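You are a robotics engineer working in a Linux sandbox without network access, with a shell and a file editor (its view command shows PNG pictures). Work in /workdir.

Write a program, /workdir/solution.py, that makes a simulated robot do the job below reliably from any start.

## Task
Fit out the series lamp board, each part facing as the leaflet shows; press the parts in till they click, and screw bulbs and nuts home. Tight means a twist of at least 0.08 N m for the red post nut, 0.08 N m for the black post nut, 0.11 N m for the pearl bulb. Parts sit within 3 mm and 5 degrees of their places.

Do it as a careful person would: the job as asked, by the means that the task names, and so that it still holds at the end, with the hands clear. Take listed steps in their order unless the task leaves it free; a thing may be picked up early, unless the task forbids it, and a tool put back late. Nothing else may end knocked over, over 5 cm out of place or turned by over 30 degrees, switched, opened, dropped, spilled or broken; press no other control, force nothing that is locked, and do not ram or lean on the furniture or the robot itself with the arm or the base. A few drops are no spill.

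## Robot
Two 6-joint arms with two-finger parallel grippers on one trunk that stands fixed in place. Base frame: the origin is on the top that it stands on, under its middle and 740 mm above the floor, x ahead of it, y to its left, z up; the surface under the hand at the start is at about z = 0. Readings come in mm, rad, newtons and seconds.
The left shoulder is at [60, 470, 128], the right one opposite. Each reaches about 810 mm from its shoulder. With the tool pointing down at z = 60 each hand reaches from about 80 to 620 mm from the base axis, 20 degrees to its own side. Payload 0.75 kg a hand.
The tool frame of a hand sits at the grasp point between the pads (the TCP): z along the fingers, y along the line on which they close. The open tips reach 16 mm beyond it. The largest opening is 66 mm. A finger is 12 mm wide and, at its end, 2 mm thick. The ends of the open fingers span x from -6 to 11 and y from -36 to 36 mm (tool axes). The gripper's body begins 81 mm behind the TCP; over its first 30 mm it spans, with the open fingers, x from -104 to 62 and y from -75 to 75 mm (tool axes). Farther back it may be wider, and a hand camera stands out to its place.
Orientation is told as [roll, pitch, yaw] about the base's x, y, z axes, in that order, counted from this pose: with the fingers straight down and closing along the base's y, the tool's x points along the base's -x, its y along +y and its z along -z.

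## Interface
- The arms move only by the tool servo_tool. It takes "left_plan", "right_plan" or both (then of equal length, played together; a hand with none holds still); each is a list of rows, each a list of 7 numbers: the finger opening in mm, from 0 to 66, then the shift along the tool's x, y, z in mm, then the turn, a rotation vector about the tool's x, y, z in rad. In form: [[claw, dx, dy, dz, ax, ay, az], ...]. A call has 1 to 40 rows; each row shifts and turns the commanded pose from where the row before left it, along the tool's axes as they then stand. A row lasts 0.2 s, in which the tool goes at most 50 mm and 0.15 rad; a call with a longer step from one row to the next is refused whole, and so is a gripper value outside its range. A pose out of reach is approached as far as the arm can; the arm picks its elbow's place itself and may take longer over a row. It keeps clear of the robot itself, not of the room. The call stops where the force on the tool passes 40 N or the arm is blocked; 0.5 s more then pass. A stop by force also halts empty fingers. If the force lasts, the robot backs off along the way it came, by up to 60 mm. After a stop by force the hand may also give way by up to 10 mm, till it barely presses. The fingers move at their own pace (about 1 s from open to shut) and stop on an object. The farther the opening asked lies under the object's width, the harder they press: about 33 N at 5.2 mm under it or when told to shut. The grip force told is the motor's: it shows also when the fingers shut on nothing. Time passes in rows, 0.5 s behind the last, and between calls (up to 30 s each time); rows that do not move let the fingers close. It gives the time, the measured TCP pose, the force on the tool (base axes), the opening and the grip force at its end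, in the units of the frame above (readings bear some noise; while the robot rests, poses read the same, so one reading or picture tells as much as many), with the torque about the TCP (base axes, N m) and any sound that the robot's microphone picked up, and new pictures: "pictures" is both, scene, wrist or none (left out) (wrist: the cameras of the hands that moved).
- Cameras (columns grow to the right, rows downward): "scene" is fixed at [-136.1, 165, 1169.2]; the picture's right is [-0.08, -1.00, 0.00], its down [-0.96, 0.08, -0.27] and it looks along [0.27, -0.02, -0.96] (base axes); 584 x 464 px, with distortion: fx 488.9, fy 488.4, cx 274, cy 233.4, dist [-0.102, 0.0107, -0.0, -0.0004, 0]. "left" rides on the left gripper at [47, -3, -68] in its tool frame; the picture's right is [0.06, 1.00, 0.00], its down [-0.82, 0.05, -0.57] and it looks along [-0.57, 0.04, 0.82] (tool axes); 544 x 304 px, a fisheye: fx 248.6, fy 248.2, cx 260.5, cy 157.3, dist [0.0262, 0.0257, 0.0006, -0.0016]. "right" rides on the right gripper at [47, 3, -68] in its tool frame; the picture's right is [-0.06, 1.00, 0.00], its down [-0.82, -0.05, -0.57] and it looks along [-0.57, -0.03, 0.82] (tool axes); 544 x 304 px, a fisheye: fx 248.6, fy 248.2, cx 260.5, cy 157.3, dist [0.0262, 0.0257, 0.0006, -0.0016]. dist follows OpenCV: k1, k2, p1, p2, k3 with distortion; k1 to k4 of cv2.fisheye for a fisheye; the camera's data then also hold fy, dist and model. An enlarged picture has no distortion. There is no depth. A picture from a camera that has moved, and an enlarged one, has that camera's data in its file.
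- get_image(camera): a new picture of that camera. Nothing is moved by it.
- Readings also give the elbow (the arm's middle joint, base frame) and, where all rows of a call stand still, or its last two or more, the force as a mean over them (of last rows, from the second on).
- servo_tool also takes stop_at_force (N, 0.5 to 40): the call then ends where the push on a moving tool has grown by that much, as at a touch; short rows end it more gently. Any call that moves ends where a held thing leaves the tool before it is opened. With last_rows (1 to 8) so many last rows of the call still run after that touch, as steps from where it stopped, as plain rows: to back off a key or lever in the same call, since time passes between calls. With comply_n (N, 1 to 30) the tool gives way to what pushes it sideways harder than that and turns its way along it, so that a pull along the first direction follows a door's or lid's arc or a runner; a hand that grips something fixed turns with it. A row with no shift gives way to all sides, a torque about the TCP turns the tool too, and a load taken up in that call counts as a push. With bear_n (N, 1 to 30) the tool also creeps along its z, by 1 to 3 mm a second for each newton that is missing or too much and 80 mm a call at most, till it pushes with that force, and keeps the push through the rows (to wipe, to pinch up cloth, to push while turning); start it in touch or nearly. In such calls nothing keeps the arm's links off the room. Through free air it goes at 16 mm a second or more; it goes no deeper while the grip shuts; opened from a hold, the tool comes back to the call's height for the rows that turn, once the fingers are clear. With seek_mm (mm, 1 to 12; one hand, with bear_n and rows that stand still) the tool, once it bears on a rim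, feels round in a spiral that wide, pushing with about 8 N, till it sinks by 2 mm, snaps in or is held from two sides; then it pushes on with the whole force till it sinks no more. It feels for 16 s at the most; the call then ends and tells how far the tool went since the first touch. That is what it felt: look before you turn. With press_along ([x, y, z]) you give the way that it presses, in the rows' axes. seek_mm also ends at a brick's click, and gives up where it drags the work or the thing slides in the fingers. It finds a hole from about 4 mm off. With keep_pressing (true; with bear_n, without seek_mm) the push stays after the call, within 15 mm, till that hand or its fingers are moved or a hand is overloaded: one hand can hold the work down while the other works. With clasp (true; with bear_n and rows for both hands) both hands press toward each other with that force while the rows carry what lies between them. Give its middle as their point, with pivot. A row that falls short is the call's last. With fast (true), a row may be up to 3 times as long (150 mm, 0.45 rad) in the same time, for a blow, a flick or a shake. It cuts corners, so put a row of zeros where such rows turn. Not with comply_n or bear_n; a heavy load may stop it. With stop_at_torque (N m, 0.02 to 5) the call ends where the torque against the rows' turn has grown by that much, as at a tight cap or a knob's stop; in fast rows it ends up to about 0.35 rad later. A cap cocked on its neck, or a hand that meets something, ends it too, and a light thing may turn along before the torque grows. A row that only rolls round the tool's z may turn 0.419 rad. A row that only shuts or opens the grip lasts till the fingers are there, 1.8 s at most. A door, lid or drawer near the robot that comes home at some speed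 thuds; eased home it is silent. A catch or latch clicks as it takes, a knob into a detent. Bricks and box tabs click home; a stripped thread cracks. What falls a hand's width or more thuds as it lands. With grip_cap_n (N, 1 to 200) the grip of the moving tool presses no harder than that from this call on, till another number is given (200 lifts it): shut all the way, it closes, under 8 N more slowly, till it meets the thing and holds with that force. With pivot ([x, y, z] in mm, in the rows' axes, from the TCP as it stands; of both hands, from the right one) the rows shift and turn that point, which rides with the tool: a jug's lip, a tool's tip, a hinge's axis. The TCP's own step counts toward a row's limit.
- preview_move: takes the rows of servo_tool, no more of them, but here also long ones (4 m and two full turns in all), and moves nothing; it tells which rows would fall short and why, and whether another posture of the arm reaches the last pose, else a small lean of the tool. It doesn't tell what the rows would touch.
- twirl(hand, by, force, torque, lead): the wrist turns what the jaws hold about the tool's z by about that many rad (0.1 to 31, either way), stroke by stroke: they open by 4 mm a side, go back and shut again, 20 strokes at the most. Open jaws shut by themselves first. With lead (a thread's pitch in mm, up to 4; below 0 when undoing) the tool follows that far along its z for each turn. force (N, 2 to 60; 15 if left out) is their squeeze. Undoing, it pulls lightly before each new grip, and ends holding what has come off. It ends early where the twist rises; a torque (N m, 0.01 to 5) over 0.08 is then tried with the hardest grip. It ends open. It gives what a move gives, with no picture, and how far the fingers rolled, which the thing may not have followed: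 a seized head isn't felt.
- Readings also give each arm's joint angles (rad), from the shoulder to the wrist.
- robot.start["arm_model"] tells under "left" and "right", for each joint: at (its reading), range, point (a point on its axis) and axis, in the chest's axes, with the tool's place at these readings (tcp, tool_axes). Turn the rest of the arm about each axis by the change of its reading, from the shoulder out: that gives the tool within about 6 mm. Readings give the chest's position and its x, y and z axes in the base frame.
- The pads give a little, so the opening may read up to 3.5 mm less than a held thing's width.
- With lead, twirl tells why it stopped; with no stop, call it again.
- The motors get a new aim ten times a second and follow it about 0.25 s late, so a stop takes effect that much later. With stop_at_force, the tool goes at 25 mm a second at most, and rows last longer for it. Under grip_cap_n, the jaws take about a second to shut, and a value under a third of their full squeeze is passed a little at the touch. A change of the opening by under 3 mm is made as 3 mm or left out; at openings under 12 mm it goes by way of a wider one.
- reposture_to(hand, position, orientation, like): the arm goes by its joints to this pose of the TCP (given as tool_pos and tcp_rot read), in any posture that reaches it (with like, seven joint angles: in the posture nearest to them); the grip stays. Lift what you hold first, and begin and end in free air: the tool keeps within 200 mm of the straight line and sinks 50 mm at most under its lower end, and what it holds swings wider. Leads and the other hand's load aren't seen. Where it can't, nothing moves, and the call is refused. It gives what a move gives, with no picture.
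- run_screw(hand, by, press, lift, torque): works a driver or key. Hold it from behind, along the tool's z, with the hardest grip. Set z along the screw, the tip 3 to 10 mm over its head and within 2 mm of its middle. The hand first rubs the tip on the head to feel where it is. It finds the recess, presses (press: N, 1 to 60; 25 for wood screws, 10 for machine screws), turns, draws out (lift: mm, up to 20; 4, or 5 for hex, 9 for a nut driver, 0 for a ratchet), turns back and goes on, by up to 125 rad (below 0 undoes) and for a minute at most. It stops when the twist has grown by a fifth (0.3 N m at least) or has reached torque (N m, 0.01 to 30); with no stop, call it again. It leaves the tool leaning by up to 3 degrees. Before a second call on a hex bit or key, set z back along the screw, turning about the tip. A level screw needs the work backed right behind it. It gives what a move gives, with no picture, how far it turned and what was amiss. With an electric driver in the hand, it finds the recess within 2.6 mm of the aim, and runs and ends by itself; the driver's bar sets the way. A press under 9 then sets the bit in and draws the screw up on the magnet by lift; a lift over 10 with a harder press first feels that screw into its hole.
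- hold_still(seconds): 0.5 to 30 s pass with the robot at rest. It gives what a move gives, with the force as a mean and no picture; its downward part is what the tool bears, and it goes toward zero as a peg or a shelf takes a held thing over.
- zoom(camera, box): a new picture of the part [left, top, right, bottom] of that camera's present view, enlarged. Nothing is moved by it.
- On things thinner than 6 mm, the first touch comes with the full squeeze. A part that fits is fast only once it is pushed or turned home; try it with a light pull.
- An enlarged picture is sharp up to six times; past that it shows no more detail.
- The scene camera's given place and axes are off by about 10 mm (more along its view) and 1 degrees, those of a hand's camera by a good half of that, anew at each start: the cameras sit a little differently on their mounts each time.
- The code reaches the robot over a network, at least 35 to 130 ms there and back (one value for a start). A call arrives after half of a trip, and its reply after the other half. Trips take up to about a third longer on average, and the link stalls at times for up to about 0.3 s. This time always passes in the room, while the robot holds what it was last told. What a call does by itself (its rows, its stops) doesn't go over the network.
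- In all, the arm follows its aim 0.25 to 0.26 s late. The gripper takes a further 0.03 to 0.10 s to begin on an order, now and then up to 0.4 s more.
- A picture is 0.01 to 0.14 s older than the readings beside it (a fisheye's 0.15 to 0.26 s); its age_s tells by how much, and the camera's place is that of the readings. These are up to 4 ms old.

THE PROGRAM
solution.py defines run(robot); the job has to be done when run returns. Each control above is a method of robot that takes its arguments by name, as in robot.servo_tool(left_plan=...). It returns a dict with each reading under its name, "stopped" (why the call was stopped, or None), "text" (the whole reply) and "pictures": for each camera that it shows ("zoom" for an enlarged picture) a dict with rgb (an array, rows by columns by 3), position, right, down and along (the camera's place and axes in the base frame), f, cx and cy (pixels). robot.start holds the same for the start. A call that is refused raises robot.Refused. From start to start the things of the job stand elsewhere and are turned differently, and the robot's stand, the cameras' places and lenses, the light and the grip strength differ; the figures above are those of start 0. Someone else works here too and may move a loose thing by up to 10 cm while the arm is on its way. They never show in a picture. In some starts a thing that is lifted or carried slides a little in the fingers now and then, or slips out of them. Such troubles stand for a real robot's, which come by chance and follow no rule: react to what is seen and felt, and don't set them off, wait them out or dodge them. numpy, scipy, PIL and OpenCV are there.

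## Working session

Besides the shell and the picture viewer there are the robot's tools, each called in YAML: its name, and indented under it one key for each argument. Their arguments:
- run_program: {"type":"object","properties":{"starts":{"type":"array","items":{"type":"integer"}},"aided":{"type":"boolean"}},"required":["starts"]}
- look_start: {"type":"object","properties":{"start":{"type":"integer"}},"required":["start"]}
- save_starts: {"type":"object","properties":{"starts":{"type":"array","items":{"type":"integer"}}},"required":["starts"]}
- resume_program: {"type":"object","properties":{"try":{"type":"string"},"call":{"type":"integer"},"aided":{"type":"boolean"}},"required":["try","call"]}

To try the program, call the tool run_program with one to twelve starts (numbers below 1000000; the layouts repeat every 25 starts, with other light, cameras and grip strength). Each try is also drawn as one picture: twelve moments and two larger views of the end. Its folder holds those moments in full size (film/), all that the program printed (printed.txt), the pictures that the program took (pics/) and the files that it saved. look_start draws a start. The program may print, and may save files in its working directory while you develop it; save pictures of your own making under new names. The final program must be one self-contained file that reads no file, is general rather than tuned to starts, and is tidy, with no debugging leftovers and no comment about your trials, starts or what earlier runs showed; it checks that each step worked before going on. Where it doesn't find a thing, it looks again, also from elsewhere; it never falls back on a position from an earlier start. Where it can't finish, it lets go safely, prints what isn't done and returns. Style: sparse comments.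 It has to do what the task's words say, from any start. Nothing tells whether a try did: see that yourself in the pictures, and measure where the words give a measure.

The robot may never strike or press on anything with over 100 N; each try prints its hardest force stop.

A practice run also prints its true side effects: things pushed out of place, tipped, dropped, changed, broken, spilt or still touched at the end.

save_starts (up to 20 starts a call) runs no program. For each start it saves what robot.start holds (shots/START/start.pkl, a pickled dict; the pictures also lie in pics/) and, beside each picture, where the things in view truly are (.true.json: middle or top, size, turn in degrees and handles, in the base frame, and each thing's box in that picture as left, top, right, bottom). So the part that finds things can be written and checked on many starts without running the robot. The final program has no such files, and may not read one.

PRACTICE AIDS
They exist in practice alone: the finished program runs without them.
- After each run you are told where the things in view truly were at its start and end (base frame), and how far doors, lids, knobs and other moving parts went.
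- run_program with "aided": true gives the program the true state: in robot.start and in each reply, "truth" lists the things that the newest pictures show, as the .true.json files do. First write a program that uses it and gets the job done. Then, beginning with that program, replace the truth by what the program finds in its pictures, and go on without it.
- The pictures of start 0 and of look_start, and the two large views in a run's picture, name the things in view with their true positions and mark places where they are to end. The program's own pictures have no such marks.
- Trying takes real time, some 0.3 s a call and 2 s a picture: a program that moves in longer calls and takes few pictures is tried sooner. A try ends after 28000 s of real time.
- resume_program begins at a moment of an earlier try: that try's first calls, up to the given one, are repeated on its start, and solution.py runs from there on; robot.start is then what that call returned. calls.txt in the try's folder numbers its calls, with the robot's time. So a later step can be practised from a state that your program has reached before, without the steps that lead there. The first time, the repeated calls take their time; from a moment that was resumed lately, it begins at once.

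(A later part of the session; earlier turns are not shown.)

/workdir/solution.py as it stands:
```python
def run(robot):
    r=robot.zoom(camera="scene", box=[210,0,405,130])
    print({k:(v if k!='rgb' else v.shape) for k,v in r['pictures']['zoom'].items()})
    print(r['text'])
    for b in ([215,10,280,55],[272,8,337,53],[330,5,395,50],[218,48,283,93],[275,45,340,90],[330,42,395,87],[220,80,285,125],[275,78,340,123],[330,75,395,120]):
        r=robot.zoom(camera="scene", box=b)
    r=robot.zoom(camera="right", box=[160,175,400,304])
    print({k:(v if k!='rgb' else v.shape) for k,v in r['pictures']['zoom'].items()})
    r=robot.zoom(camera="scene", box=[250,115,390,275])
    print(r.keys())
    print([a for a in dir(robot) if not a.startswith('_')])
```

```bash
mkdir -p /workdir/dev && cd /workdir && cat > dev/base0.py <<'E'
import numpy as np, pickle, time
from scipy.spatial.transform import Rotation as Rot
R0=np.diag([-1.,1,-1])
def rpy2R(r): return Rot.from_euler('xyz',r).as_matrix()@R0
def R2rpy(R): return Rot.from_matrix(R@R0).as_euler('xyz')
def down(yaw,pitch=0,roll=0): return rpy2R([roll,pitch,yaw])
LOG=[]
class Arm:
    def __init__(s,robot,side):
        s.robot=robot; s.side=side; s.upd(robot.start); s.cp=s.p.copy(); s.cR=s.R.copy(); s.claw=66
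    def upd(s,r):
        s.r=r; s.p=np.array(r[s.side+'_tool_pos'],float); s.R=rpy2R(r[s.side+'_tcp_rot']); s.q=np.array(r[s.side+'_joint angles'])
    def rows(s,p,R,step=40,ang=0.14):
        d=np.array(p,float)-s.cp; w=Rot.from_matrix(s.cR.T@R).as_rotvec()
        n=int(max(1,np.ceil(np.linalg.norm(d)/step),np.ceil(np.linalg.norm(w)/ang)))
        out=[]
        for i in range(n):
            Ri=s.cR@Rot.from_rotvec(w*i/n).as_matrix()
            out.append([s.claw]+list(Ri.T@d/n)+list(w/n))
        return [[float(v) for v in r] for r in out]
    def go(s,p,R=None,step=40,still=1,quiet=False,**kw):
        R=s.cR if R is None else R
        rows=s.rows(p,R,step)+[[s.claw,0,0,0,0,0,0]]*still
        r=s.robot.servo_tool(**{s.side+'_plan':rows},**kw)
        s.cp=np.array(p,float); s.cR=R; s.upd(r)
        if not quiet: s.show()
        return r
    def show(s,tag=''):
        r=s.r
        print(tag,s.side,'t',r['clock'],'cmd',s.cp.round(1),'err',(s.p-s.cp).round(1),np.degrees(Rot.from_matrix(s.R@s.cR.T).as_rotvec()).round(2),'F',r[s.side+'_force'],'T',r[s.side+'_ft_torque'],'op',r[s.side+'_opening'],r[s.side+'_grasp_force'],'stop',r['stopped'])
def snap(robot,arm,tag,box=None,cam=None):
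    cam=cam or arm.side
    r=robot.zoom(camera=cam,box=[int(v) for v in box]) if box is not None else robot.get_image(camera=cam)
    pic=list(r['pictures'].values())[0]
    LOG.append(dict(tag=tag,pic=pic,box=box,cam=cam,p=arm.p.copy(),R=arm.R.copy(),q=arm.q.copy(),cp=arm.cp.copy(),cR=arm.cR.copy(),op=arm.r[arm.side+'_opening'],truth=r.get('truth')))
    return pic
def dump(): pickle.dump(LOG,open('log.pkl','wb'))
E
cat > dev/e1.py <<'E'
def run(robot):
    import os
    t0=time.time()
    L=Arm(robot,'left'); R=Arm(robot,'right')
    r=robot.preview_move(left_plan=[[66,0,0,10,0,0,0]]); print(r)
    r=robot.preview_move(left_plan=[[66,-500,0,10,0,0,0]]); print(r)
    r=L.go(L.cp); print(r['text']); print(r.keys())
    L.go(L.cp); L.go(L.cp)
    R.go([250,-400,230],down(0))
    L.go([300,330,150],down(0))
    L.go(L.cp)
    for k in range(8): L.go(L.cp+[1,0,0])
    for k in range(8): L.go(L.cp+[-1,0,0])
    for k in range(8): L.go(L.cp+[0,1,0])
    for k in range(8): L.go(L.cp+[0,-1,0])
    for k in range(8): L.go(L.cp+[0,0,1])
    for k in range(8): L.go(L.cp+[0,0,-1])
    print('real',time.time()-t0)
    snap(robot,L,'scene',cam='scene')
    for (x,y,z,yaw) in [(308,330,70,0),(307,432,70,0),(303,230,70,0),(202,397,70,0),(440,435,70,0)]:
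        L.go([x+10,y,z],down(yaw))
        snap(robot,L,'full'); snap(robot,L,'z',[180,20,340,180])
    L.go([300,200,170],down(0))
    for (x,y,z,yaw) in [(300,80,170,-0.8),(200,80,170,-0.8),(380,100,170,-0.8)]:
        L.go([x,y,z],down(yaw))
        snap(robot,L,'full'); snap(robot,L,'z',[130,0,390,200])
    print('real',time.time()-t0)
    dump()
E
cat dev/base0.py dev/e1.py > solution.py
```

```text
(no output)
```

run_program:
  starts: [0]
  aided: true

```text
start 0: the program ran to its end; ended at 74 s after 82 calls; force stops 0; side effects: none; picture: runs/004_start0/film.png
truly, at the start (base frame, mm): series lamp board middle [276.0, 49.0, 38.0], turned -2.0 degrees; switch module middle [308.0, 330.0, 14.0], turned -95.0 degrees; switch module middle [22.0, 316.0, 14.0], turned 147.0 degrees; switch module middle [44.0, 167.0, 14.0], turned 16.0 degrees; pilot lamp module middle [303.0, 230.0, 13.0], turned 47.0 degrees; three-pin module middle [307.0, 432.0, 12.0], turned -89.0 degrees; cover plate middle [457.0, 435.0, 5.0], turned -104.0 degrees; round voltmeter middle [475.0, -248.0, 13.0], turned -60.0 degrees; square ammeter middle [202.0, -280.0, 13.0], turned -36.0 degrees; fuse carrier middle [99.0, 347.0, 15.0], turned 135.0 degrees; fuse carrier middle [202.0, 397.0, 15.0], turned 58.0 degrees; pointer knob middle [206.0, -181.0, 9.0], turned 6.0 degrees; red post nut middle [352.0, -120.0, 9.0], turned 134.0 degrees; black post nut middle [271.0, -342.0, 9.0], turned 145.0 degrees; pearl bulb middle [513.0, -328.0, 38.0], turned -24.0 degrees; pearl bulb middle [303.0, -204.0, 38.0], turned 133.0 degrees
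truly, at the end (base frame, mm): series lamp board middle [276.0, 49.0, 38.0], turned -2.0 degrees; switch module middle [308.0, 330.0, 14.0], turned -95.0 degrees; switch module middle [22.0, 316.0, 14.0], turned 147.0 degrees; switch module middle [44.0, 167.0, 14.0], turned 16.0 degrees; pilot lamp module middle [303.0, 230.0, 13.0], turned 47.0 degrees; cover plate middle [457.0, 435.0, 5.0], turned -104.0 degrees; round voltmeter middle [475.0, -248.0, 13.0], turned -60.0 degrees; square ammeter middle [202.0, -280.0, 13.0], turned -36.0 degrees; fuse carrier middle [99.0, 347.0, 15.0], turned 135.0 degrees; fuse carrier middle [202.0, 397.0, 15.0], turned 58.0 degrees; pointer knob middle [206.0, -181.0, 9.0], turned 6.0 degrees; red post nut middle [352.0, -120.0, 9.0], turned 134.0 degrees; black post nut middle [271.0, -342.0, 9.0], turned 145.0 degrees; pearl bulb middle [513.0, -328.0, 38.0], turned -24.0 degrees; pearl bulb middle [303.0, -204.0, 38.0], turned 133.0 degrees; pearl bulb middle [245.0, -121.0, 38.0], turned 111.0 degrees
[-1.1  0.9 -5.8] [ 0.52  0.52 -0.  ] F [-0.2, 0.6, -5.9] T [-0.23, -0.2, 0.02] op 66.0 0.0 stop None
 left t 49.2 cmd [300. 330. 157.] err [-0.9  0.8 -4.4] [ 0.52  0.52 -0.  ] F [0.0, 0.9, -4.6] T [-0.19, -0.2, -0.02] op 66.0 0.1 stop None
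 left t 50.2 cmd [300. 330. 156.] err [-1.  -0.1 -3. ] [ 0.52  0.4  -0.  ] F [1.2, 0.3, -2.1] T [-0.08, 0.04, -0.02] op 66.0 0.1 stop None
 left t 51.2 cmd [300. 330. 155.] err [-0.6 -0.4 -1.9] [ 0.4   0.29 -0.  ] F [3.5, -1.3, 0.3] T [0.06, 0.25, 0.01] op 66.0 0.0 stop None
 left t 52.2 cmd [300. 330. 154.] err [ 0.1 -0.4 -1.4] [ 0.29  0.11 -0.  ] F [3.3, -2.6, 2.1] T [0.04, 0.3, 0.04] op 66.0 0.0 stop None
 left t 53.2 cmd [300. 330. 153.] err [ 0.6 -0.7 -0.5] [0.23 0.   0.  ] F [5.0, -3.6, 3.4] T [0.07, 0.29, 0.04] op 66.0 0.1 stop None
 left t 54.2 cmd [300. 330. 152.] err [ 0.6 -0.6  0.3] [ 0.23 -0.11  0.  ] F [3.1, -2.1, 2.6] T [0.06, 0.26, -0.02] op 66.0 0.0 stop None
 left t 55.2 cmd [300. 330. 151.] err [ 1.1 -1.1  1.2] [ 0.11 -0.23  0.  ] F [4.0, -2.0, 3.2] T [0.09, 0.3, 0.03] op 66.0 0.2 stop None
 left t 56.2 cmd [300. 330. 150.] err [ 0.6 -0.7  1.5] [ 0.23 -0.23 -0.11] F [5.5, -2.3, 3.6] T [0.14, 0.26, -0.03] op 66.0 0.1 stop None
real 35.448148012161255
 left t 57.7 cmd [318. 330.  70.] err [ 0.9 -1.6  5.1] [-0.17 -0.8  -0.  ] F [-0.1, -1.8, 4.8] T [0.05, 0.29, 0.06] op 66.0 0.1 stop None
 left t 59.2 cmd [317. 432.  70.] err [ 0.1 -0.9 -3.2] [ 0.12  0.57 -0.17] F [9.8, -2.9, -0.4] T [0.1, 0.27, 0.02] op 66.0 0.1 stop None
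 left t 61.4 cmd [313. 230.  70.] err [0.3 2.2 0.4] [ 0.11 -0.46  0.  ] F [-5.8, 7.2, -0.3] T [-0.25, -0.16, 0.01] op 66.0 0.0 stop None
 left t 63.4 cmd [212. 397.  70.] err [ 2.5 -0.2  1.2] [ 0.17 -0.4  -0.17] F [7.1, -5.3, -1.7] T [-0.04, -0.28, -0.05] op 66.0 0.2 stop None
 left t 65.8 cmd [450. 435.  70.] err [-2.9 -1.6  2.5] [-0.11 -0.4  -0.06] F [-9.8, 0.2, -1.5] T [0.03, -0.29, -0.02] op 66.0 0.0 stop None
 left t 68.3 cmd [300. 200. 170.] err [-0.1 -0.3 -6.6] [0.69 0.   0.  ] F [-4.2, 6.4, -4.5] T [-0.25, -0.1, -0.04] op 66.0 0.2 stop None
 left t 70.3 cmd [300.  80. 170.] err [ 1.3  1.6 -1.5] [ 0.4  -0.41  0.34] F [-5.1, 10.3, -3.8] T [-0.22, -0.12, 0.01] op 66.0 0.1 stop None
 left t 71.9 cmd [200.  80. 170.] err [  0.3  -0.6 -14.4] [ 1.94 -0.03 -0.07] F [5.6, -12.4, 1.7] T [0.22, 0.17, -0.01] op 66.0 0.0 stop None
 left t 73.8 cmd [380. 100. 170.] err [-2.6 -0.9  0. ] [ 0.48 -0.33 -0.06] F [-10.9, 11.2, -5.0] T [-0.16, -0.19, 0.01] op 66.0 0.0 stop None
real 63.07146883010864
```

```bash
cd /workdir; ls runs/004_start0; head -c 3500 runs/004_start0/printed.txt; echo; grep ' t ' runs/004_start0/printed.txt | sed -n 2,50p | cut -c1-130
```

```text
calls.txt
film
film.png
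log.pkl
pics
printed.txt
solution.py
{'stopped': None, 'text': 'every row is in reach', 'every row is in reach': '', 'truth': [{'name': 'series lamp board', 'centre': [276.0, 49.0, 38.0], 'size': [360.0, 200.0, 76.0], 'yaw': -2.0, 'tilt': 0, 'foot_top_z': [0.0, 76.0]}, {'name': 'switch module', 'centre': [308.0, 330.0, 14.0], 'size': [26.0, 46.0, 28.0], 'yaw': -95.0, 'tilt': 0, 'foot_top_z': [0.0, 28.0]}, {'name': 'switch module', 'centre': [22.0, 316.0, 14.0], 'size': [26.0, 46.0, 28.0], 'yaw': 147.0, 'tilt': 0, 'foot_top_z': [0.0, 28.0]}, {'name': 'switch module', 'centre': [44.0, 167.0, 14.0], 'size': [26.0, 46.0, 28.0], 'yaw': 16.0, 'tilt': 0, 'foot_top_z': [0.0, 28.0]}, {'name': 'pilot lamp module', 'centre': [303.0, 230.0, 13.0], 'size': [26.0, 46.0, 26.0], 'yaw': 47.0, 'tilt': 0, 'foot_top_z': [0.0, 26.0]}, {'name': 'three-pin module', 'centre': [307.0, 432.0, 12.0], 'size': [48.0, 46.0, 24.0], 'yaw': -89.0, 'tilt': 0, 'foot_top_z': [0.0, 24.0]}, {'name': 'cover plate', 'centre': [457.0, 435.0, 5.0], 'size': [184.0, 58.0, 9.0], 'yaw': -104.0, 'tilt': 0, 'foot_top_z': [0.0, 9.0]}, {'name': 'round voltmeter', 'centre': [475.0, -248.0, 13.0], 'size': [51.0, 51.0, 26.0], 'yaw': -60.0, 'tilt': 0, 'foot_top_z': [0.0, 26.0]}, {'name': 'square ammeter', 'centre': [202.0, -280.0, 13.0], 'size': [48.0, 48.0, 26.0], 'yaw': -36.0, 'tilt': 0, 'foot_top_z': [0.0, 26.0]}, {'name': 'fuse carrier', 'centre': [99.0, 347.0, 15.0], 'size': [46.0, 18.0, 29.0], 'yaw': 135.0, 'tilt': 0, 'foot_top_z': [0.0, 29.0]}, {'name': 'fuse carrier', 'centre': [202.0, 397.0, 15.0], 'size': [46.0, 18.0, 29.0], 'yaw': 58.0, 'tilt': 0, 'foot_top_z': [0.0, 29.0]}, {'name': 'pointer knob', 'centre': [206.0, -181.0, 9.0], 'size': [26.0, 26.0, 18.0], 'yaw': 6.0, 'tilt': 0, 'foot_top_z': [0.0, 18.0]}, {'name':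 'red post nut', 'centre': [352.0, -120.0, 9.0], 'size': [17.0, 17.0, 17.0], 'yaw': 134.0, 'tilt': 0, 'foot_top_z': [0.0, 17.0]}, {'name': 'black post nut', 'centre': [271.0, -342.0, 9.0], 'size': [17.0, 17.0, 17.0], 'yaw': 145.0, 'tilt': 0, 'foot_top_z': [0.0, 17.0]}, {'name': 'pearl bulb', 'centre': [513.0, -328.0, 38.0], 'size': [45.0, 43.0, 75.0], 'yaw': -24.0, 'tilt': 0, 'foot_top_z': [0.0, 75.0]}, {'name': 'pearl bulb', 'centre': [303.0, -204.0, 38.0], 'size': [45.0, 43.0, 75.0], 'yaw': 133.0, 'tilt': 0, 'foot_top_z': [0.0, 75.0]}], 'pictures': {}}
{'stopped': None, 'text': 'left hand would fall short: row 1 (row 1: joint 5 at its end (1 is at the shoulder); short by 338.0 mm and 0.0 rad; no clear posture reaches the last pose from here)', 'left hand would fall short': 'row 1 (row 1: joint 5 at its end (1 is at the shoulder); short by 338.0 mm and 0.0 rad; no clear posture reaches the last pose from here)', 'truth': [{'name': 'series lamp board', 'centre': [276.0, 49.0, 38.0], 'size': [360.0, 200.0, 76.0], 'yaw': -2.0, 'tilt': 0, 'foot_top_z': [0.0, 76.0]}, {'name': 'switch module', 'centre': [308.0, 330.0, 14.0], 'size': [26.0, 46.0, 28.0], 'yaw': -95.0, 'tilt': 0, 'foot_top_z': [0.0, 28.0]}, {'name': 'switch module', 'centre': [22.0, 316.0, 14.0], 'size': [26.0, 46.0, 28.0], 'yaw': 147.0, 'tilt': 0, 'foot_top_z': [0.0, 28.0]}, {'name': 'switch module', 'centre': [44.0, 167.0, 14.0], 'size': [26.0, 46.0, 28.0], 'yaw': 16.0, 'tilt': 0, 'foot_top_z': [0.0, 28.0]}, {'name': 'pilot lamp module', 'centre': [303.0, 230.0, 13.0], 'size': [26.0, 46.0, 26.0], 'yaw': 47.0, 'tilt': 0, 'foot_top_z': [0.0, 26.0]}, {'name': 'three-pin module', 'centre': [307.0, 432.0, 12.0], 'size': [48.0, 46.0, 24.0], 'yaw': 
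 left t 2.1 cmd [382.4 373.8 279.3] err [0.1 0.  0.1] [ 0.11  0.   -0.  ] F [0.2, 0.5, -0.5] T [-0.11, -0.11, 0.0] op 66.0 0.0 sto
 left t 3.1 cmd [382.4 373.8 279.3] err [ 0.1 -0.1  0.1] [ 0.11  0.   -0.  ] F [0.2, 0.0, -0.7] T [-0.07, -0.09, -0.03] op 66.0 0.
 right t 6.1 cmd [ 250. -400.  230.] err [ 2.3  0.4 -2.6] [0.69 0.   0.  ] F [7.2, 4.2, 3.6] T [0.05, -0.27, 0.0] op 66.0 0.0 stop
 left t 7.7 cmd [300. 330. 150.] err [ 0.6 -0.8 -4.8] [ 0.57  0.57 -0.12] F [8.3, -5.1, 1.5] T [0.22, 0.16, -0.03] op 66.0 0.0 sto
 left t 8.6 cmd [300. 330. 150.] err [ 0.4 -0.7 -5. ] [ 0.57  0.57 -0.12] F [8.3, -3.4, 1.6] T [0.16, 0.14, -0.04] op 66.0 0.0 sto
 left t 9.6 cmd [301. 330. 150.] err [-0.7 -0.7 -5.1] [ 0.57  0.57 -0.12] F [4.6, -2.9, 0.7] T [0.18, 0.2, 0.01] op 66.0 0.0 stop 
 left t 10.6 cmd [302. 330. 150.] err [-1.6 -0.7 -5. ] [ 0.57  0.57 -0.12] F [-0.9, -0.9, -3.6] T [0.1, -0.03, 0.01] op 66.0 0.1 s
 left t 11.6 cmd [303. 330. 150.] err [-1.9  0.1 -4.6] [ 0.57  0.52 -0.12] F [-1.1, -0.5, -3.3] T [0.05, -0.11, -0.03] op 66.0 0.1
 left t 12.6 cmd [304. 330. 150.] err [-2.   1.1 -4.3] [ 0.52  0.52 -0.12] F [-1.6, 1.1, -4.3] T [0.0, -0.1, 0.01] op 66.0 0.0 sto
 left t 13.6 cmd [305. 330. 150.] err [-2.1  0.7 -3.2] [ 0.4   0.29 -0.12] F [-3.9, 0.8, -4.3] T [0.01, -0.17, -0.03] op 66.0 0.1 
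 left t 14.6 cmd [306. 330. 150.] err [-2.   0.5 -2. ] [ 0.29  0.17 -0.12] F [-3.5, 1.6, -4.1] T [-0.08, -0.26, -0.02] op 66.0 0.0
 left t 15.6 cmd [307. 330. 150.] err [-2.2  0.8 -1.1] [ 0.23 -0.   -0.11] F [-6.5, 1.3, -4.3] T [-0.03, -0.16, 0.01] op 66.0 0.2 
 left t 16.6 cmd [308. 330. 150.] err [-2.8  1.1 -0.9] [ 0.23 -0.   -0.11] F [-5.6, 3.0, -3.5] T [0.05, -0.04, -0.05] op 66.0 0.1 
 left t 17.6 cmd [307. 330. 150.] err [-1.4  0.9 -0.8] [ 0.23 -0.   -0.11] F [-5.5, 1.3, -1.9] T [-0.01, -0.05, -0.08] op 66.0 0.0
 left t 18.6 cmd [306. 330. 150.] err [-0.2  0.8 -0.6] [ 0.23 -0.11 -0.11] F [-2.6, 1.9, -2.8] T [0.0, -0.13, -0.03] op 66.0 0.0 s
 left t 19.5 cmd [305. 330. 150.] err [ 0.8  0.7 -0.5] [ 0.23 -0.11 -0.11] F [-0.7, -0.4, -1.3] T [-0.02, -0.14, -0.03] op 66.0 0.
 left t 20.5 cmd [304. 330. 150.] err [ 1.7  0.7 -0.5] [ 0.23 -0.11 -0.11] F [2.8, -0.6, 0.0] T [-0.03, -0.15, -0.05] op 66.0 0.1 
 left t 21.5 cmd [303. 330. 150.] err [ 2.5  0.6 -0.5] [ 0.23 -0.   -0.11] F [5.8, -1.5, 0.5] T [-0.03, -0.12, -0.04] op 66.0 0.1 
 left t 22.5 cmd [302. 330. 150.] err [ 3.3  0.6 -0.6] [ 0.23 -0.   -0.11] F [5.2, -3.9, 1.6] T [-0.01, -0.15, -0.06] op 66.0 0.0 
 left t 23.5 cmd [301. 330. 150.] err [ 2.9  0.2 -1.7] [ 0.29  0.17 -0.12] F [7.0, -3.1, 1.7] T [0.04, 0.01, -0.07] op 66.0 0.1 st
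 left t 24.5 cmd [300. 330. 150.] err [ 2.7 -0.1 -2.3] [ 0.4   0.29 -0.12] F [7.9, -5.1, 1.4] T [0.02, -0.08, -0.01] op 66.0 0.1 s
 left t 25.5 cmd [300. 331. 150.] err [ 2.3 -0.8 -2.7] [ 0.4   0.4  -0.12] F [8.2, -3.3, 0.8] T [0.05, 0.06, -0.02] op 66.0 0.1 st
 left t 26.5 cmd [300. 332. 150.] err [ 2.2 -1.2 -2.8] [ 0.4   0.4  -0.12] F [6.4, -4.8, -0.3] T [0.0, -0.11, -0.02] op 66.0 0.0 s
 left t 27.5 cmd [300. 333. 150.] err [ 1.9 -1.2 -2.7] [ 0.4   0.4  -0.12] F [7.5, -6.9, 2.1] T [0.01, -0.09, 0.03] op 66.0 0.1 st
 left t 28.4 cmd [300. 334. 150.] err [ 2.4 -0.7 -3. ] [ 0.4   0.4  -0.12] F [8.2, -5.7, 0.6] T [0.0, -0.07, 0.03] op 66.0 0.1 sto
 left t 29.4 cmd [300. 335. 150.] err [ 2.3 -1.6 -3.1] [ 0.4   0.4  -0.12] F [8.2, -5.6, 0.4] T [0.02, -0.04, 0.04] op 66.0 0.1 st
 left t 30.4 cmd [300. 336. 150.] err [ 1.5 -1.4 -3.1] [ 0.4   0.52 -0.12] F [7.9, -5.8, 1.1] T [0.05, -0.03, -0.01] op 66.0 0.1 s
 left t 31.4 cmd [300. 337. 150.] err [ 1.8 -1.  -3.1] [ 0.4   0.52 -0.12] F [8.4, -5.2, 1.8] T [0.04, -0.04, 0.03] op 66.0 0.0 st
 left t 32.4 cmd [300. 338. 150.] err [ 1.7 -1.9 -3.2] [ 0.4   0.52 -0.12] F [7.8, -5.9, 1.2] T [0.05, -0.06, 0.02] op 66.0 0.1 st
 left t 33.4 cmd [300. 337. 150.] err [ 1.6 -0.6 -3.3] [ 0.4   0.52 -0.12] F [6.7, -3.9, 0.3] T [0.05, 0.07, -0.05] op 66.0 0.1 st
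 left t 34.4 cmd [300. 336. 150.] err [ 1.5  0.4 -3.3] [ 0.4   0.52 -0.12] F [7.8, -2.9, 0.0] T [0.07, 0.05, 0.0] op 66.0 0.1 stop
 left t 35.4 cmd [300. 335. 150.] err [ 1.1  0.7 -3.4] [ 0.4   0.52 -0.12] F [6.7, -2.6, 0.5] T [0.09, 0.04, -0.02] op 66.0 0.0 st
 left t 36.4 cmd [300. 334. 150.] err [ 0.8  1.2 -3.4] [ 0.4   0.52 -0.12] F [2.8, -1.6, -0.7] T [0.08, 0.09, -0.04] op 66.0 0.1 s
 left t 37.4 cmd [300. 333. 150.] err [ 0.1  1.  -3.4] [ 0.4   0.52 -0.12] F [1.5, 1.3, -4.0] T [-0.07, -0.21, -0.02] op 66.0 0.1 
 left t 38.4 cmd [300. 332. 150.] err [ 0.   1.6 -3.2] [ 0.4   0.4  -0.12] F [2.1, -0.7, -2.1] T [0.04, 0.03, -0.02] op 66.0 0.1 s
 left t 39.4 cmd [300. 331. 150.] err [-0.4  1.7 -3. ] [ 0.4   0.4  -0.12] F [-0.8, 2.2, -2.9] T [0.03, -0.04, -0.07] op 66.0 0.1 
 left t 40.3 cmd [300. 330. 150.] err [-0.7  1.8 -2.8] [ 0.4   0.4  -0.12] F [-1.3, 1.7, -3.1] T [0.03, -0.03, -0.01] op 66.0 0.1 
 left t 41.3 cmd [300. 330. 151.] err [-0.7  1.8 -3.6] [ 0.4   0.4  -0.12] F [-1.3, 1.0, -5.0] T [-0.11, -0.29, -0.05] op 66.0 0.0
 left t 42.3 cmd [300. 330. 152.] err [-0.6  1.7 -3.8] [ 0.4   0.4  -0.12] F [-1.8, 2.1, -5.6] T [-0.11, -0.25, -0.01] op 66.0 0.1
 left t 43.3 cmd [300. 330. 153.] err [-0.4  1.6 -4.5] [ 0.4   0.4  -0.12] F [-0.9, 1.4, -4.1] T [-0.11, -0.23, -0.02] op 66.0 0.0
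 left t 44.3 cmd [300. 330. 154.] err [-0.5  1.7 -4.4] [ 0.4   0.4  -0.12] F [-0.8, 2.2, -4.5] T [-0.11, -0.24, -0.06] op 66.0 0.1
 left t 45.3 cmd [300. 330. 155.] err [-0.1  1.  -4.4] [ 0.4   0.29 -0.  ] F [-1.8, 1.0, -5.0] T [-0.17, -0.14, 0.0] op 66.0 0.0 s
 left t 46.3 cmd [300. 330. 156.] err [-0.5  1.  -4.7] [ 0.4  0.4 -0. ] F [-1.3, 0.4, -5.0] T [-0.18, -0.2, -0.02] op 66.0 0.1 sto
 left t 47.3 cmd [300. 330. 157.] err [-0.6  1.  -5.4] [ 0.52  0.4  -0.  ] F [-1.0, 0.5, -4.5] T [-0.17, -0.18, 0.0] op 66.0 0.0 s
 left t 48.3 cmd [300. 330. 158.] err [-1.1  0.9 -5.8] [ 0.52  0.52 -0.  ] F [-0.2, 0.6, -5.9] T [-0.23, -0.2, 0.02] op 66.0 0.0 s
 left t 49.2 cmd [300. 330. 157.] err [-0.9  0.8 -4.4] [ 0.52  0.52 -0.  ] F [0.0, 0.9, -4.6] T [-0.19, -0.2, -0.02] op 66.0 0.1 s
 left t 50.2 cmd [300. 330. 156.] err [-1.  -0.1 -3. ] [ 0.52  0.4  -0.  ] F [1.2, 0.3, -2.1] T [-0.08, 0.04, -0.02] op 66.0 0.1 s
 left t 51.2 cmd [300. 330. 155.] err [-0.6 -0.4 -1.9] [ 0.4   0.29 -0.  ] F [3.5, -1.3, 0.3] T [0.06, 0.25, 0.01] op 66.0 0.0 sto
 left t 52.2 cmd [300. 330. 154.] err [ 0.1 -0.4 -1.4] [ 0.29  0.11 -0.  ] F [3.3, -2.6, 2.1] T [0.04, 0.3, 0.04] op 66.0 0.0 stop
```

```bash
cd /workdir; cat > dev/mont.py <<'E'
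import sys,pickle,numpy as np
from PIL import Image
def mont(ims,out,cols=3):
    ims=[Image.fromarray(i) if isinstance(i,np.ndarray) else i for i in ims]
    w=max(i.width for i in ims);h=max(i.height for i in ims)
    W=Image.new('RGB',(w*min(cols,len(ims)),h*((len(ims)+cols-1)//cols)))
    for k,i in enumerate(ims): W.paste(i,(w*(k%cols),h*(k//cols)))
    W.save(out)
if __name__=='__main__':
    L=pickle.load(open(sys.argv[1],'rb'))
    idx=eval(sys.argv[2])
    mont([L[i]['pic']['rgb'] for i in idx],'/workdir/pics/m.png',int(sys.argv[3]) if len(sys.argv)>3 else 3)
E
python3 dev/mont.py runs/004_start0/log.pkl "[1,2,4,6,8,10,12,14,16]"
```

```text
(no output)
```

View /workdir/pics/m.png

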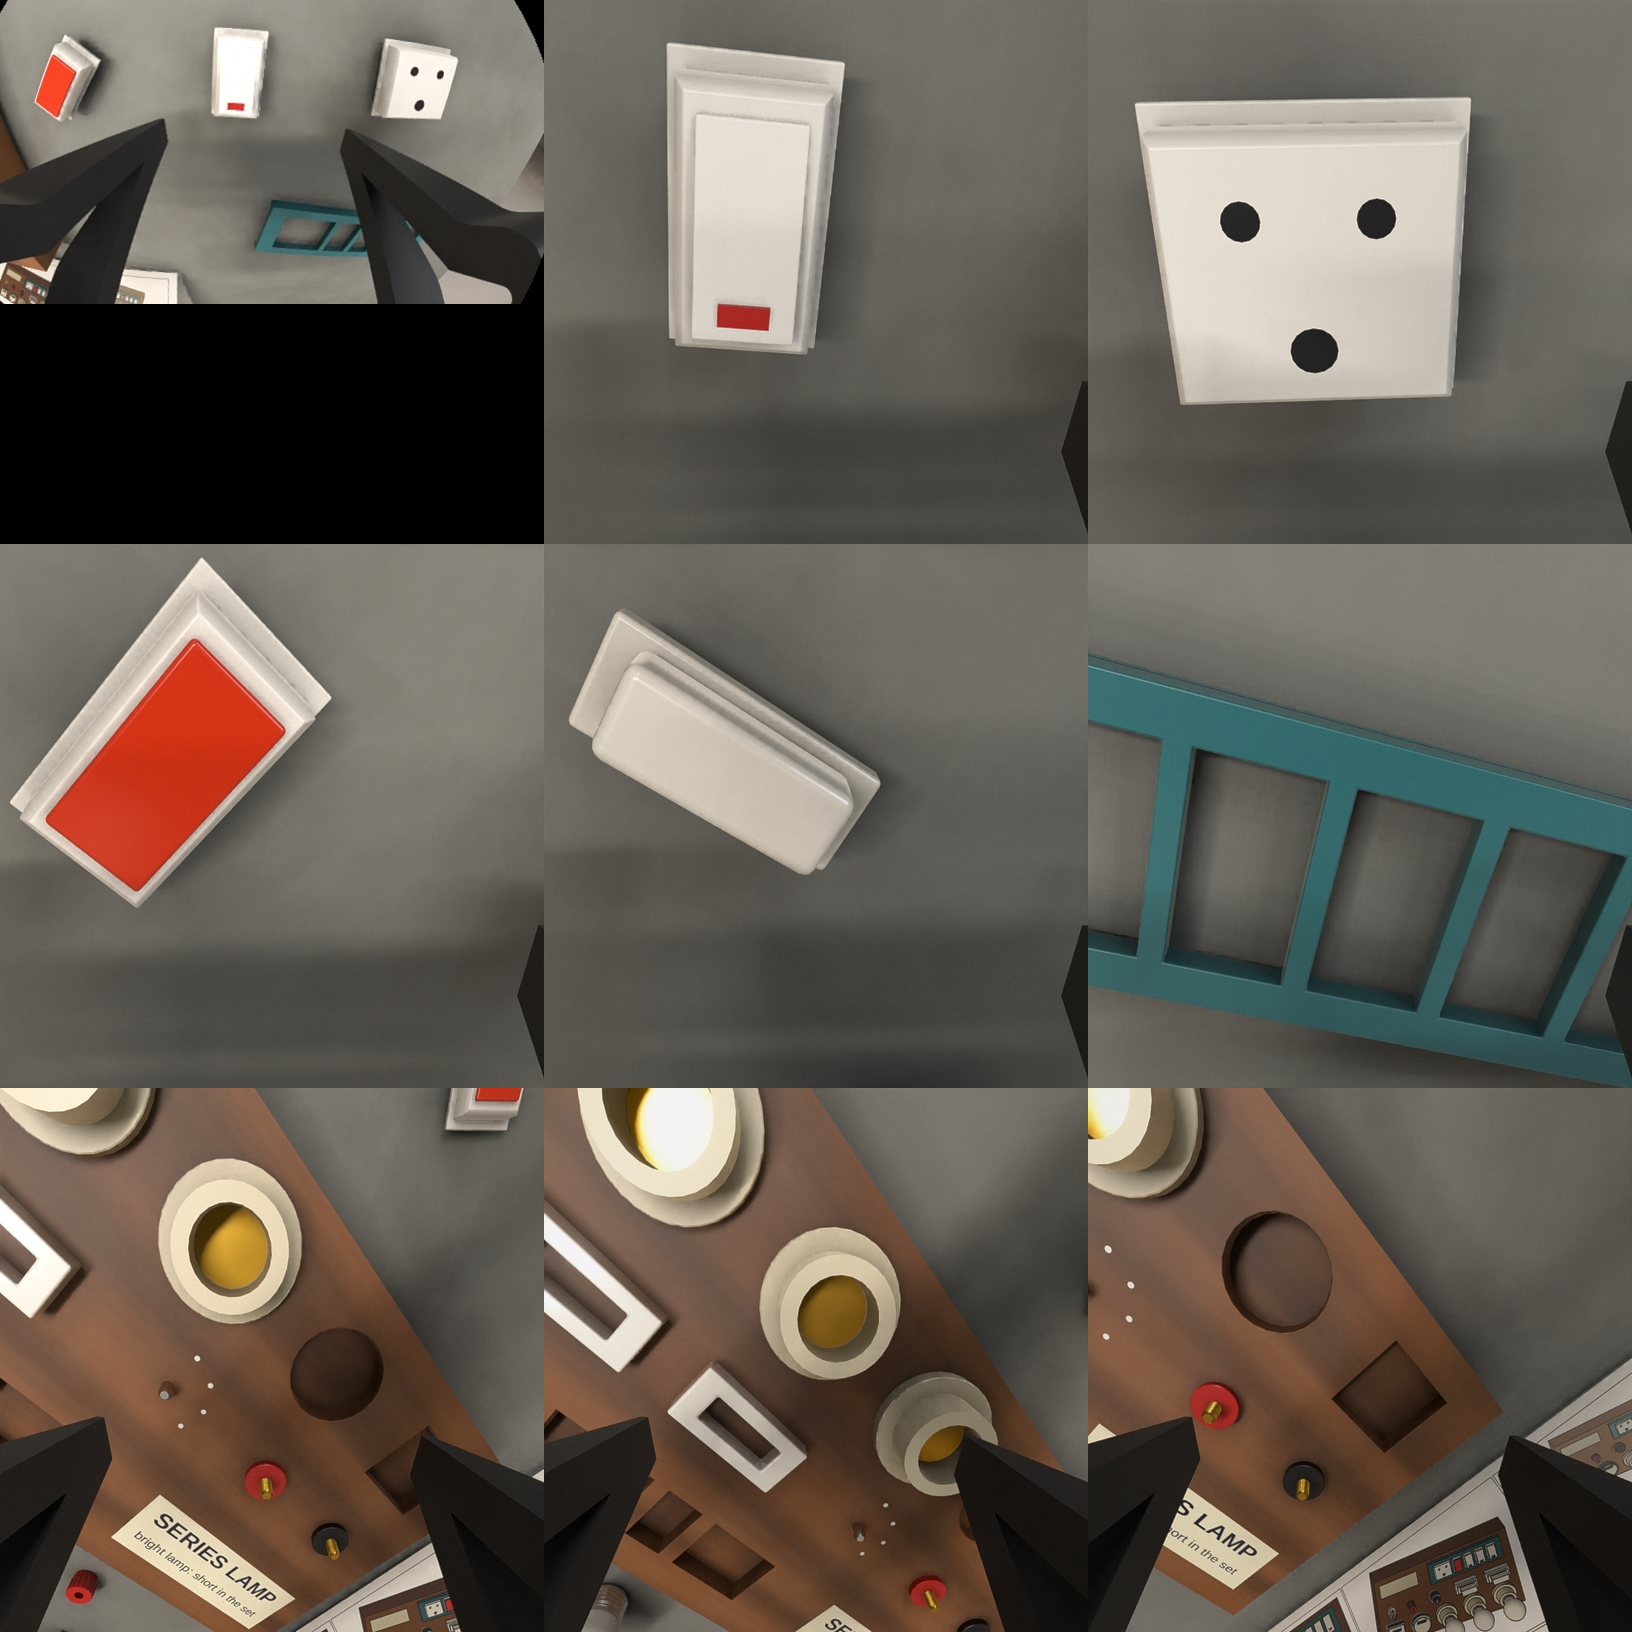

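```bash
cd /workdir && cat > dev/e2.py <<'E'
def box_at(arm,P,rad):
    # approximate pixel box in the hand camera
    pic=arm.cam
    Rc=arm.R@arm.Rtc; pc=arm.p+arm.R@arm.ptc
    v=Rc.T@(np.array(P,float)-pc); r=np.hypot(v[0],v[1]); th=np.arctan2(r,v[2]); k=pic['dist']
    td=th*(1+k[0]*th**2+k[1]*th**4+k[2]*th**6+k[3]*th**8)
    u=pic['cx']+pic['f']*td*v[0]/r; w=pic['cy']+pic['f']*td*v[1]/r
    h=min(150,max(45,rad/np.linalg.norm(v)*pic['f']))
    u=np.clip(u,h,544-h); w=np.clip(w,h,304-h)
    return [u-h,w-h,u+h,w+h]
def run(robot):
    L=Arm(robot,'left'); R=Arm(robot,'right')
    for a in (L,R):
        a.cam=c=robot.start['pictures'][a.side]; a.Rtc=a.R.T@np.array([c['right'],c['down'],c['along']]).T; a.ptc=a.R.T@(c['position']-a.p)
    R.go([250,-480,230],down(0),quiet=True)
    snap(robot,L,'scene',cam='scene')
    snap(robot,L,'board',[230,115,420,280],cam='scene')
    snap(robot,L,'above',[325,70,400,125],cam='scene')
    for b in ([270,120,370,198],[272,160,372,238],[274,198,374,276]): snap(robot,L,'boardz',b,cam='scene')
    def side(a,P,yaw,tag,rad=45,z=62,d=50,pitch=-0.7):
        u=np.array([np.cos(yaw),np.sin(yaw),0]); t=np.array([P[0],P[1],0])-d*u
        a.go(t+[0,0,170],down(yaw,pitch),quiet=True)
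        a.go(t+[0,0,z],step=25,quiet=True,still=2)
        snap(robot,a,tag,box_at(a,P,rad))
        a.go(t+[0,0,170],quiet=True)
    def top(a,P,yaw,tag,rad=45,z=85):
        u=np.array([np.cos(yaw),np.sin(yaw),0]); t=np.array([P[0],P[1],0])+10*u
        a.go(t+[0,0,170],down(yaw),quiet=True)
        a.go(t+[0,0,z],step=25,quiet=True,still=2)
        snap(robot,a,tag,box_at(a,P,rad))
        a.go(t+[0,0,170],quiet=True)
    side(L,[308,330,14],-0.6,'switch'); side(L,[303,230,13],-0.5,'pilot'); side(L,[307,432,12],-0.4,'three'); side(L,[99,347,15],-1.5,'fuse',d=-10,z=70,pitch=-0.4)
    side(L,[457,435,5],0.0,'cover',rad=100,d=70)
    top(L,[457,435,5],-0.25,'cover',rad=110,z=130)
    side(L,[276,49,40],-1.0,'board',rad=200,d=200,z=90)
    side(L,[170,100,40],-1.2,'holder',rad=70,d=100,z=90)
    L.go([300,400,200],down(0),quiet=True)
    top(R,[475,-248,13],0.5,'volt',z=110); top(R,[202,-280,13],0.5,'amm'); top(R,[206,-181,9],0.8,'knob',rad=25,z=110); top(R,[352,-120,9],0.8,'red',rad=20,z=110);top(R,[271,-342,9],0.5,'black',rad=20); top(R,[513,-328,38],0.3,'bulb',rad=60,z=130)
    side(R,[475,-248,13],0.5,'volt',z=80); side(R,[513,-328,38],0.2,'bulb',rad=55,d=70,z=80); side(R,[271,-342,9],0.5,'black',rad=20,d=10,z=60,pitch=-0.4); side(R,[202,-280,13],1.0,'amm',d=-10,z=70,pitch=-0.4)
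    dump()
E
cat dev/base0.py dev/e2.py > solution.py
```

```text
(no output)
```

run_program:
  starts: [0]

```text
start 0: the program ran to its end; ended at 100 s after 80 calls; force stops 0; side effects: none; picture: runs/005_start0/film.png
truly, at the start (base frame, mm): series lamp board middle [276.0, 49.0, 38.0], turned -2.0 degrees; switch module middle [308.0, 330.0, 14.0], turned -95.0 degrees; switch module middle [22.0, 316.0, 14.0], turned 147.0 degrees; switch module middle [44.0, 167.0, 14.0], turned 16.0 degrees; pilot lamp module middle [303.0, 230.0, 13.0], turned 47.0 degrees; three-pin module middle [307.0, 432.0, 12.0], turned -89.0 degrees; cover plate middle [457.0, 435.0, 5.0], turned -104.0 degrees; round voltmeter middle [475.0, -248.0, 13.0], turned -60.0 degrees; square ammeter middle [202.0, -280.0, 13.0], turned -36.0 degrees; fuse carrier middle [99.0, 347.0, 15.0], turned 135.0 degrees; fuse carrier middle [202.0, 397.0, 15.0], turned 58.0 degrees; pointer knob middle [206.0, -181.0, 9.0], turned 6.0 degrees; red post nut middle [352.0, -120.0, 9.0], turned 134.0 degrees; black post nut middle [271.0, -342.0, 9.0], turned 145.0 degrees; pearl bulb middle [513.0, -328.0, 38.0], turned -24.0 degrees; pearl bulb middle [303.0, -204.0, 38.0], turned 133.0 degrees
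truly, at the end (base frame, mm): series lamp board middle [276.0, 49.0, 38.0], turned -2.0 degrees; switch module middle [308.0, 330.0, 14.0], turned -95.0 degrees; switch module middle [22.0, 316.0, 14.0], turned 147.0 degrees; switch module middle [44.0, 167.0, 14.0], turned 16.0 degrees; pilot lamp module middle [303.0, 230.0, 13.0], turned 47.0 degrees; three-pin module middle [307.0, 432.0, 12.0], turned -89.0 degrees; cover plate middle [457.0, 435.0, 5.0], turned -104.0 degrees; round voltmeter middle [475.0, -248.0, 13.0], turned -60.0 degrees; square ammeter middle [202.0, -280.0, 13.0], turned -36.0 degrees; fuse carrier middle [99.0, 347.0, 15.0], turned 135.0 degrees; fuse carrier middle [202.0, 397.0, 15.0], turned 58.0 degrees; pointer knob middle [206.0, -181.0, 9.0], turned 6.0 degrees; red post nut middle [352.0, -120.0, 9.0], turned 134.0 degrees; black post nut middle [271.0, -342.0, 9.0], turned 145.0 degrees; pearl bulb middle [513.0, -328.0, 38.0], turned -24.0 degrees; pearl bulb middle [303.0, -204.0, 38.0], turned 133.0 degrees
```

```bash
cd /workdir; python3 -c "
import pickle
L=pickle.load(open('runs/005_start0/log.pkl','rb'))
print([(i,l['tag'],l['pic']['rgb'].shape[:2]) for i,l in enumerate(L)])"; python3 dev/mont.py runs/005_start0/log.pkl "[2,6,7,8,9,10,11,12,13]"; cp pics/m.png pics/ma.png;  python3 dev/mont.py runs/005_start0/log.pkl "[14,15,16,17,18,20,21,22,23]"
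```

```text
[(0, 'scene', (464, 584)), (1, 'board', (462, 584)), (2, 'above', (462, 584)), (3, 'boardz', (462, 584)), (4, 'boardz', (462, 584)), (5, 'boardz', (462, 584)), (6, 'switch', (544, 544)), (7, 'pilot', (544, 544)), (8, 'three', (544, 544)), (9, 'fuse', (544, 544)), (10, 'cover', (544, 544)), (11, 'cover', (544, 544)), (12, 'board', (544, 544)), (13, 'holder', (544, 544)), (14, 'volt', (544, 544)), (15, 'amm', (544, 544)), (16, 'knob', (544, 544)), (17, 'red', (544, 544)), (18, 'black', (544, 544)), (19, 'bulb', (544, 544)), (20, 'volt', (544, 544)), (21, 'bulb', (544, 544)), (22, 'black', (544, 544)), (23, 'amm', (544, 544))]
```

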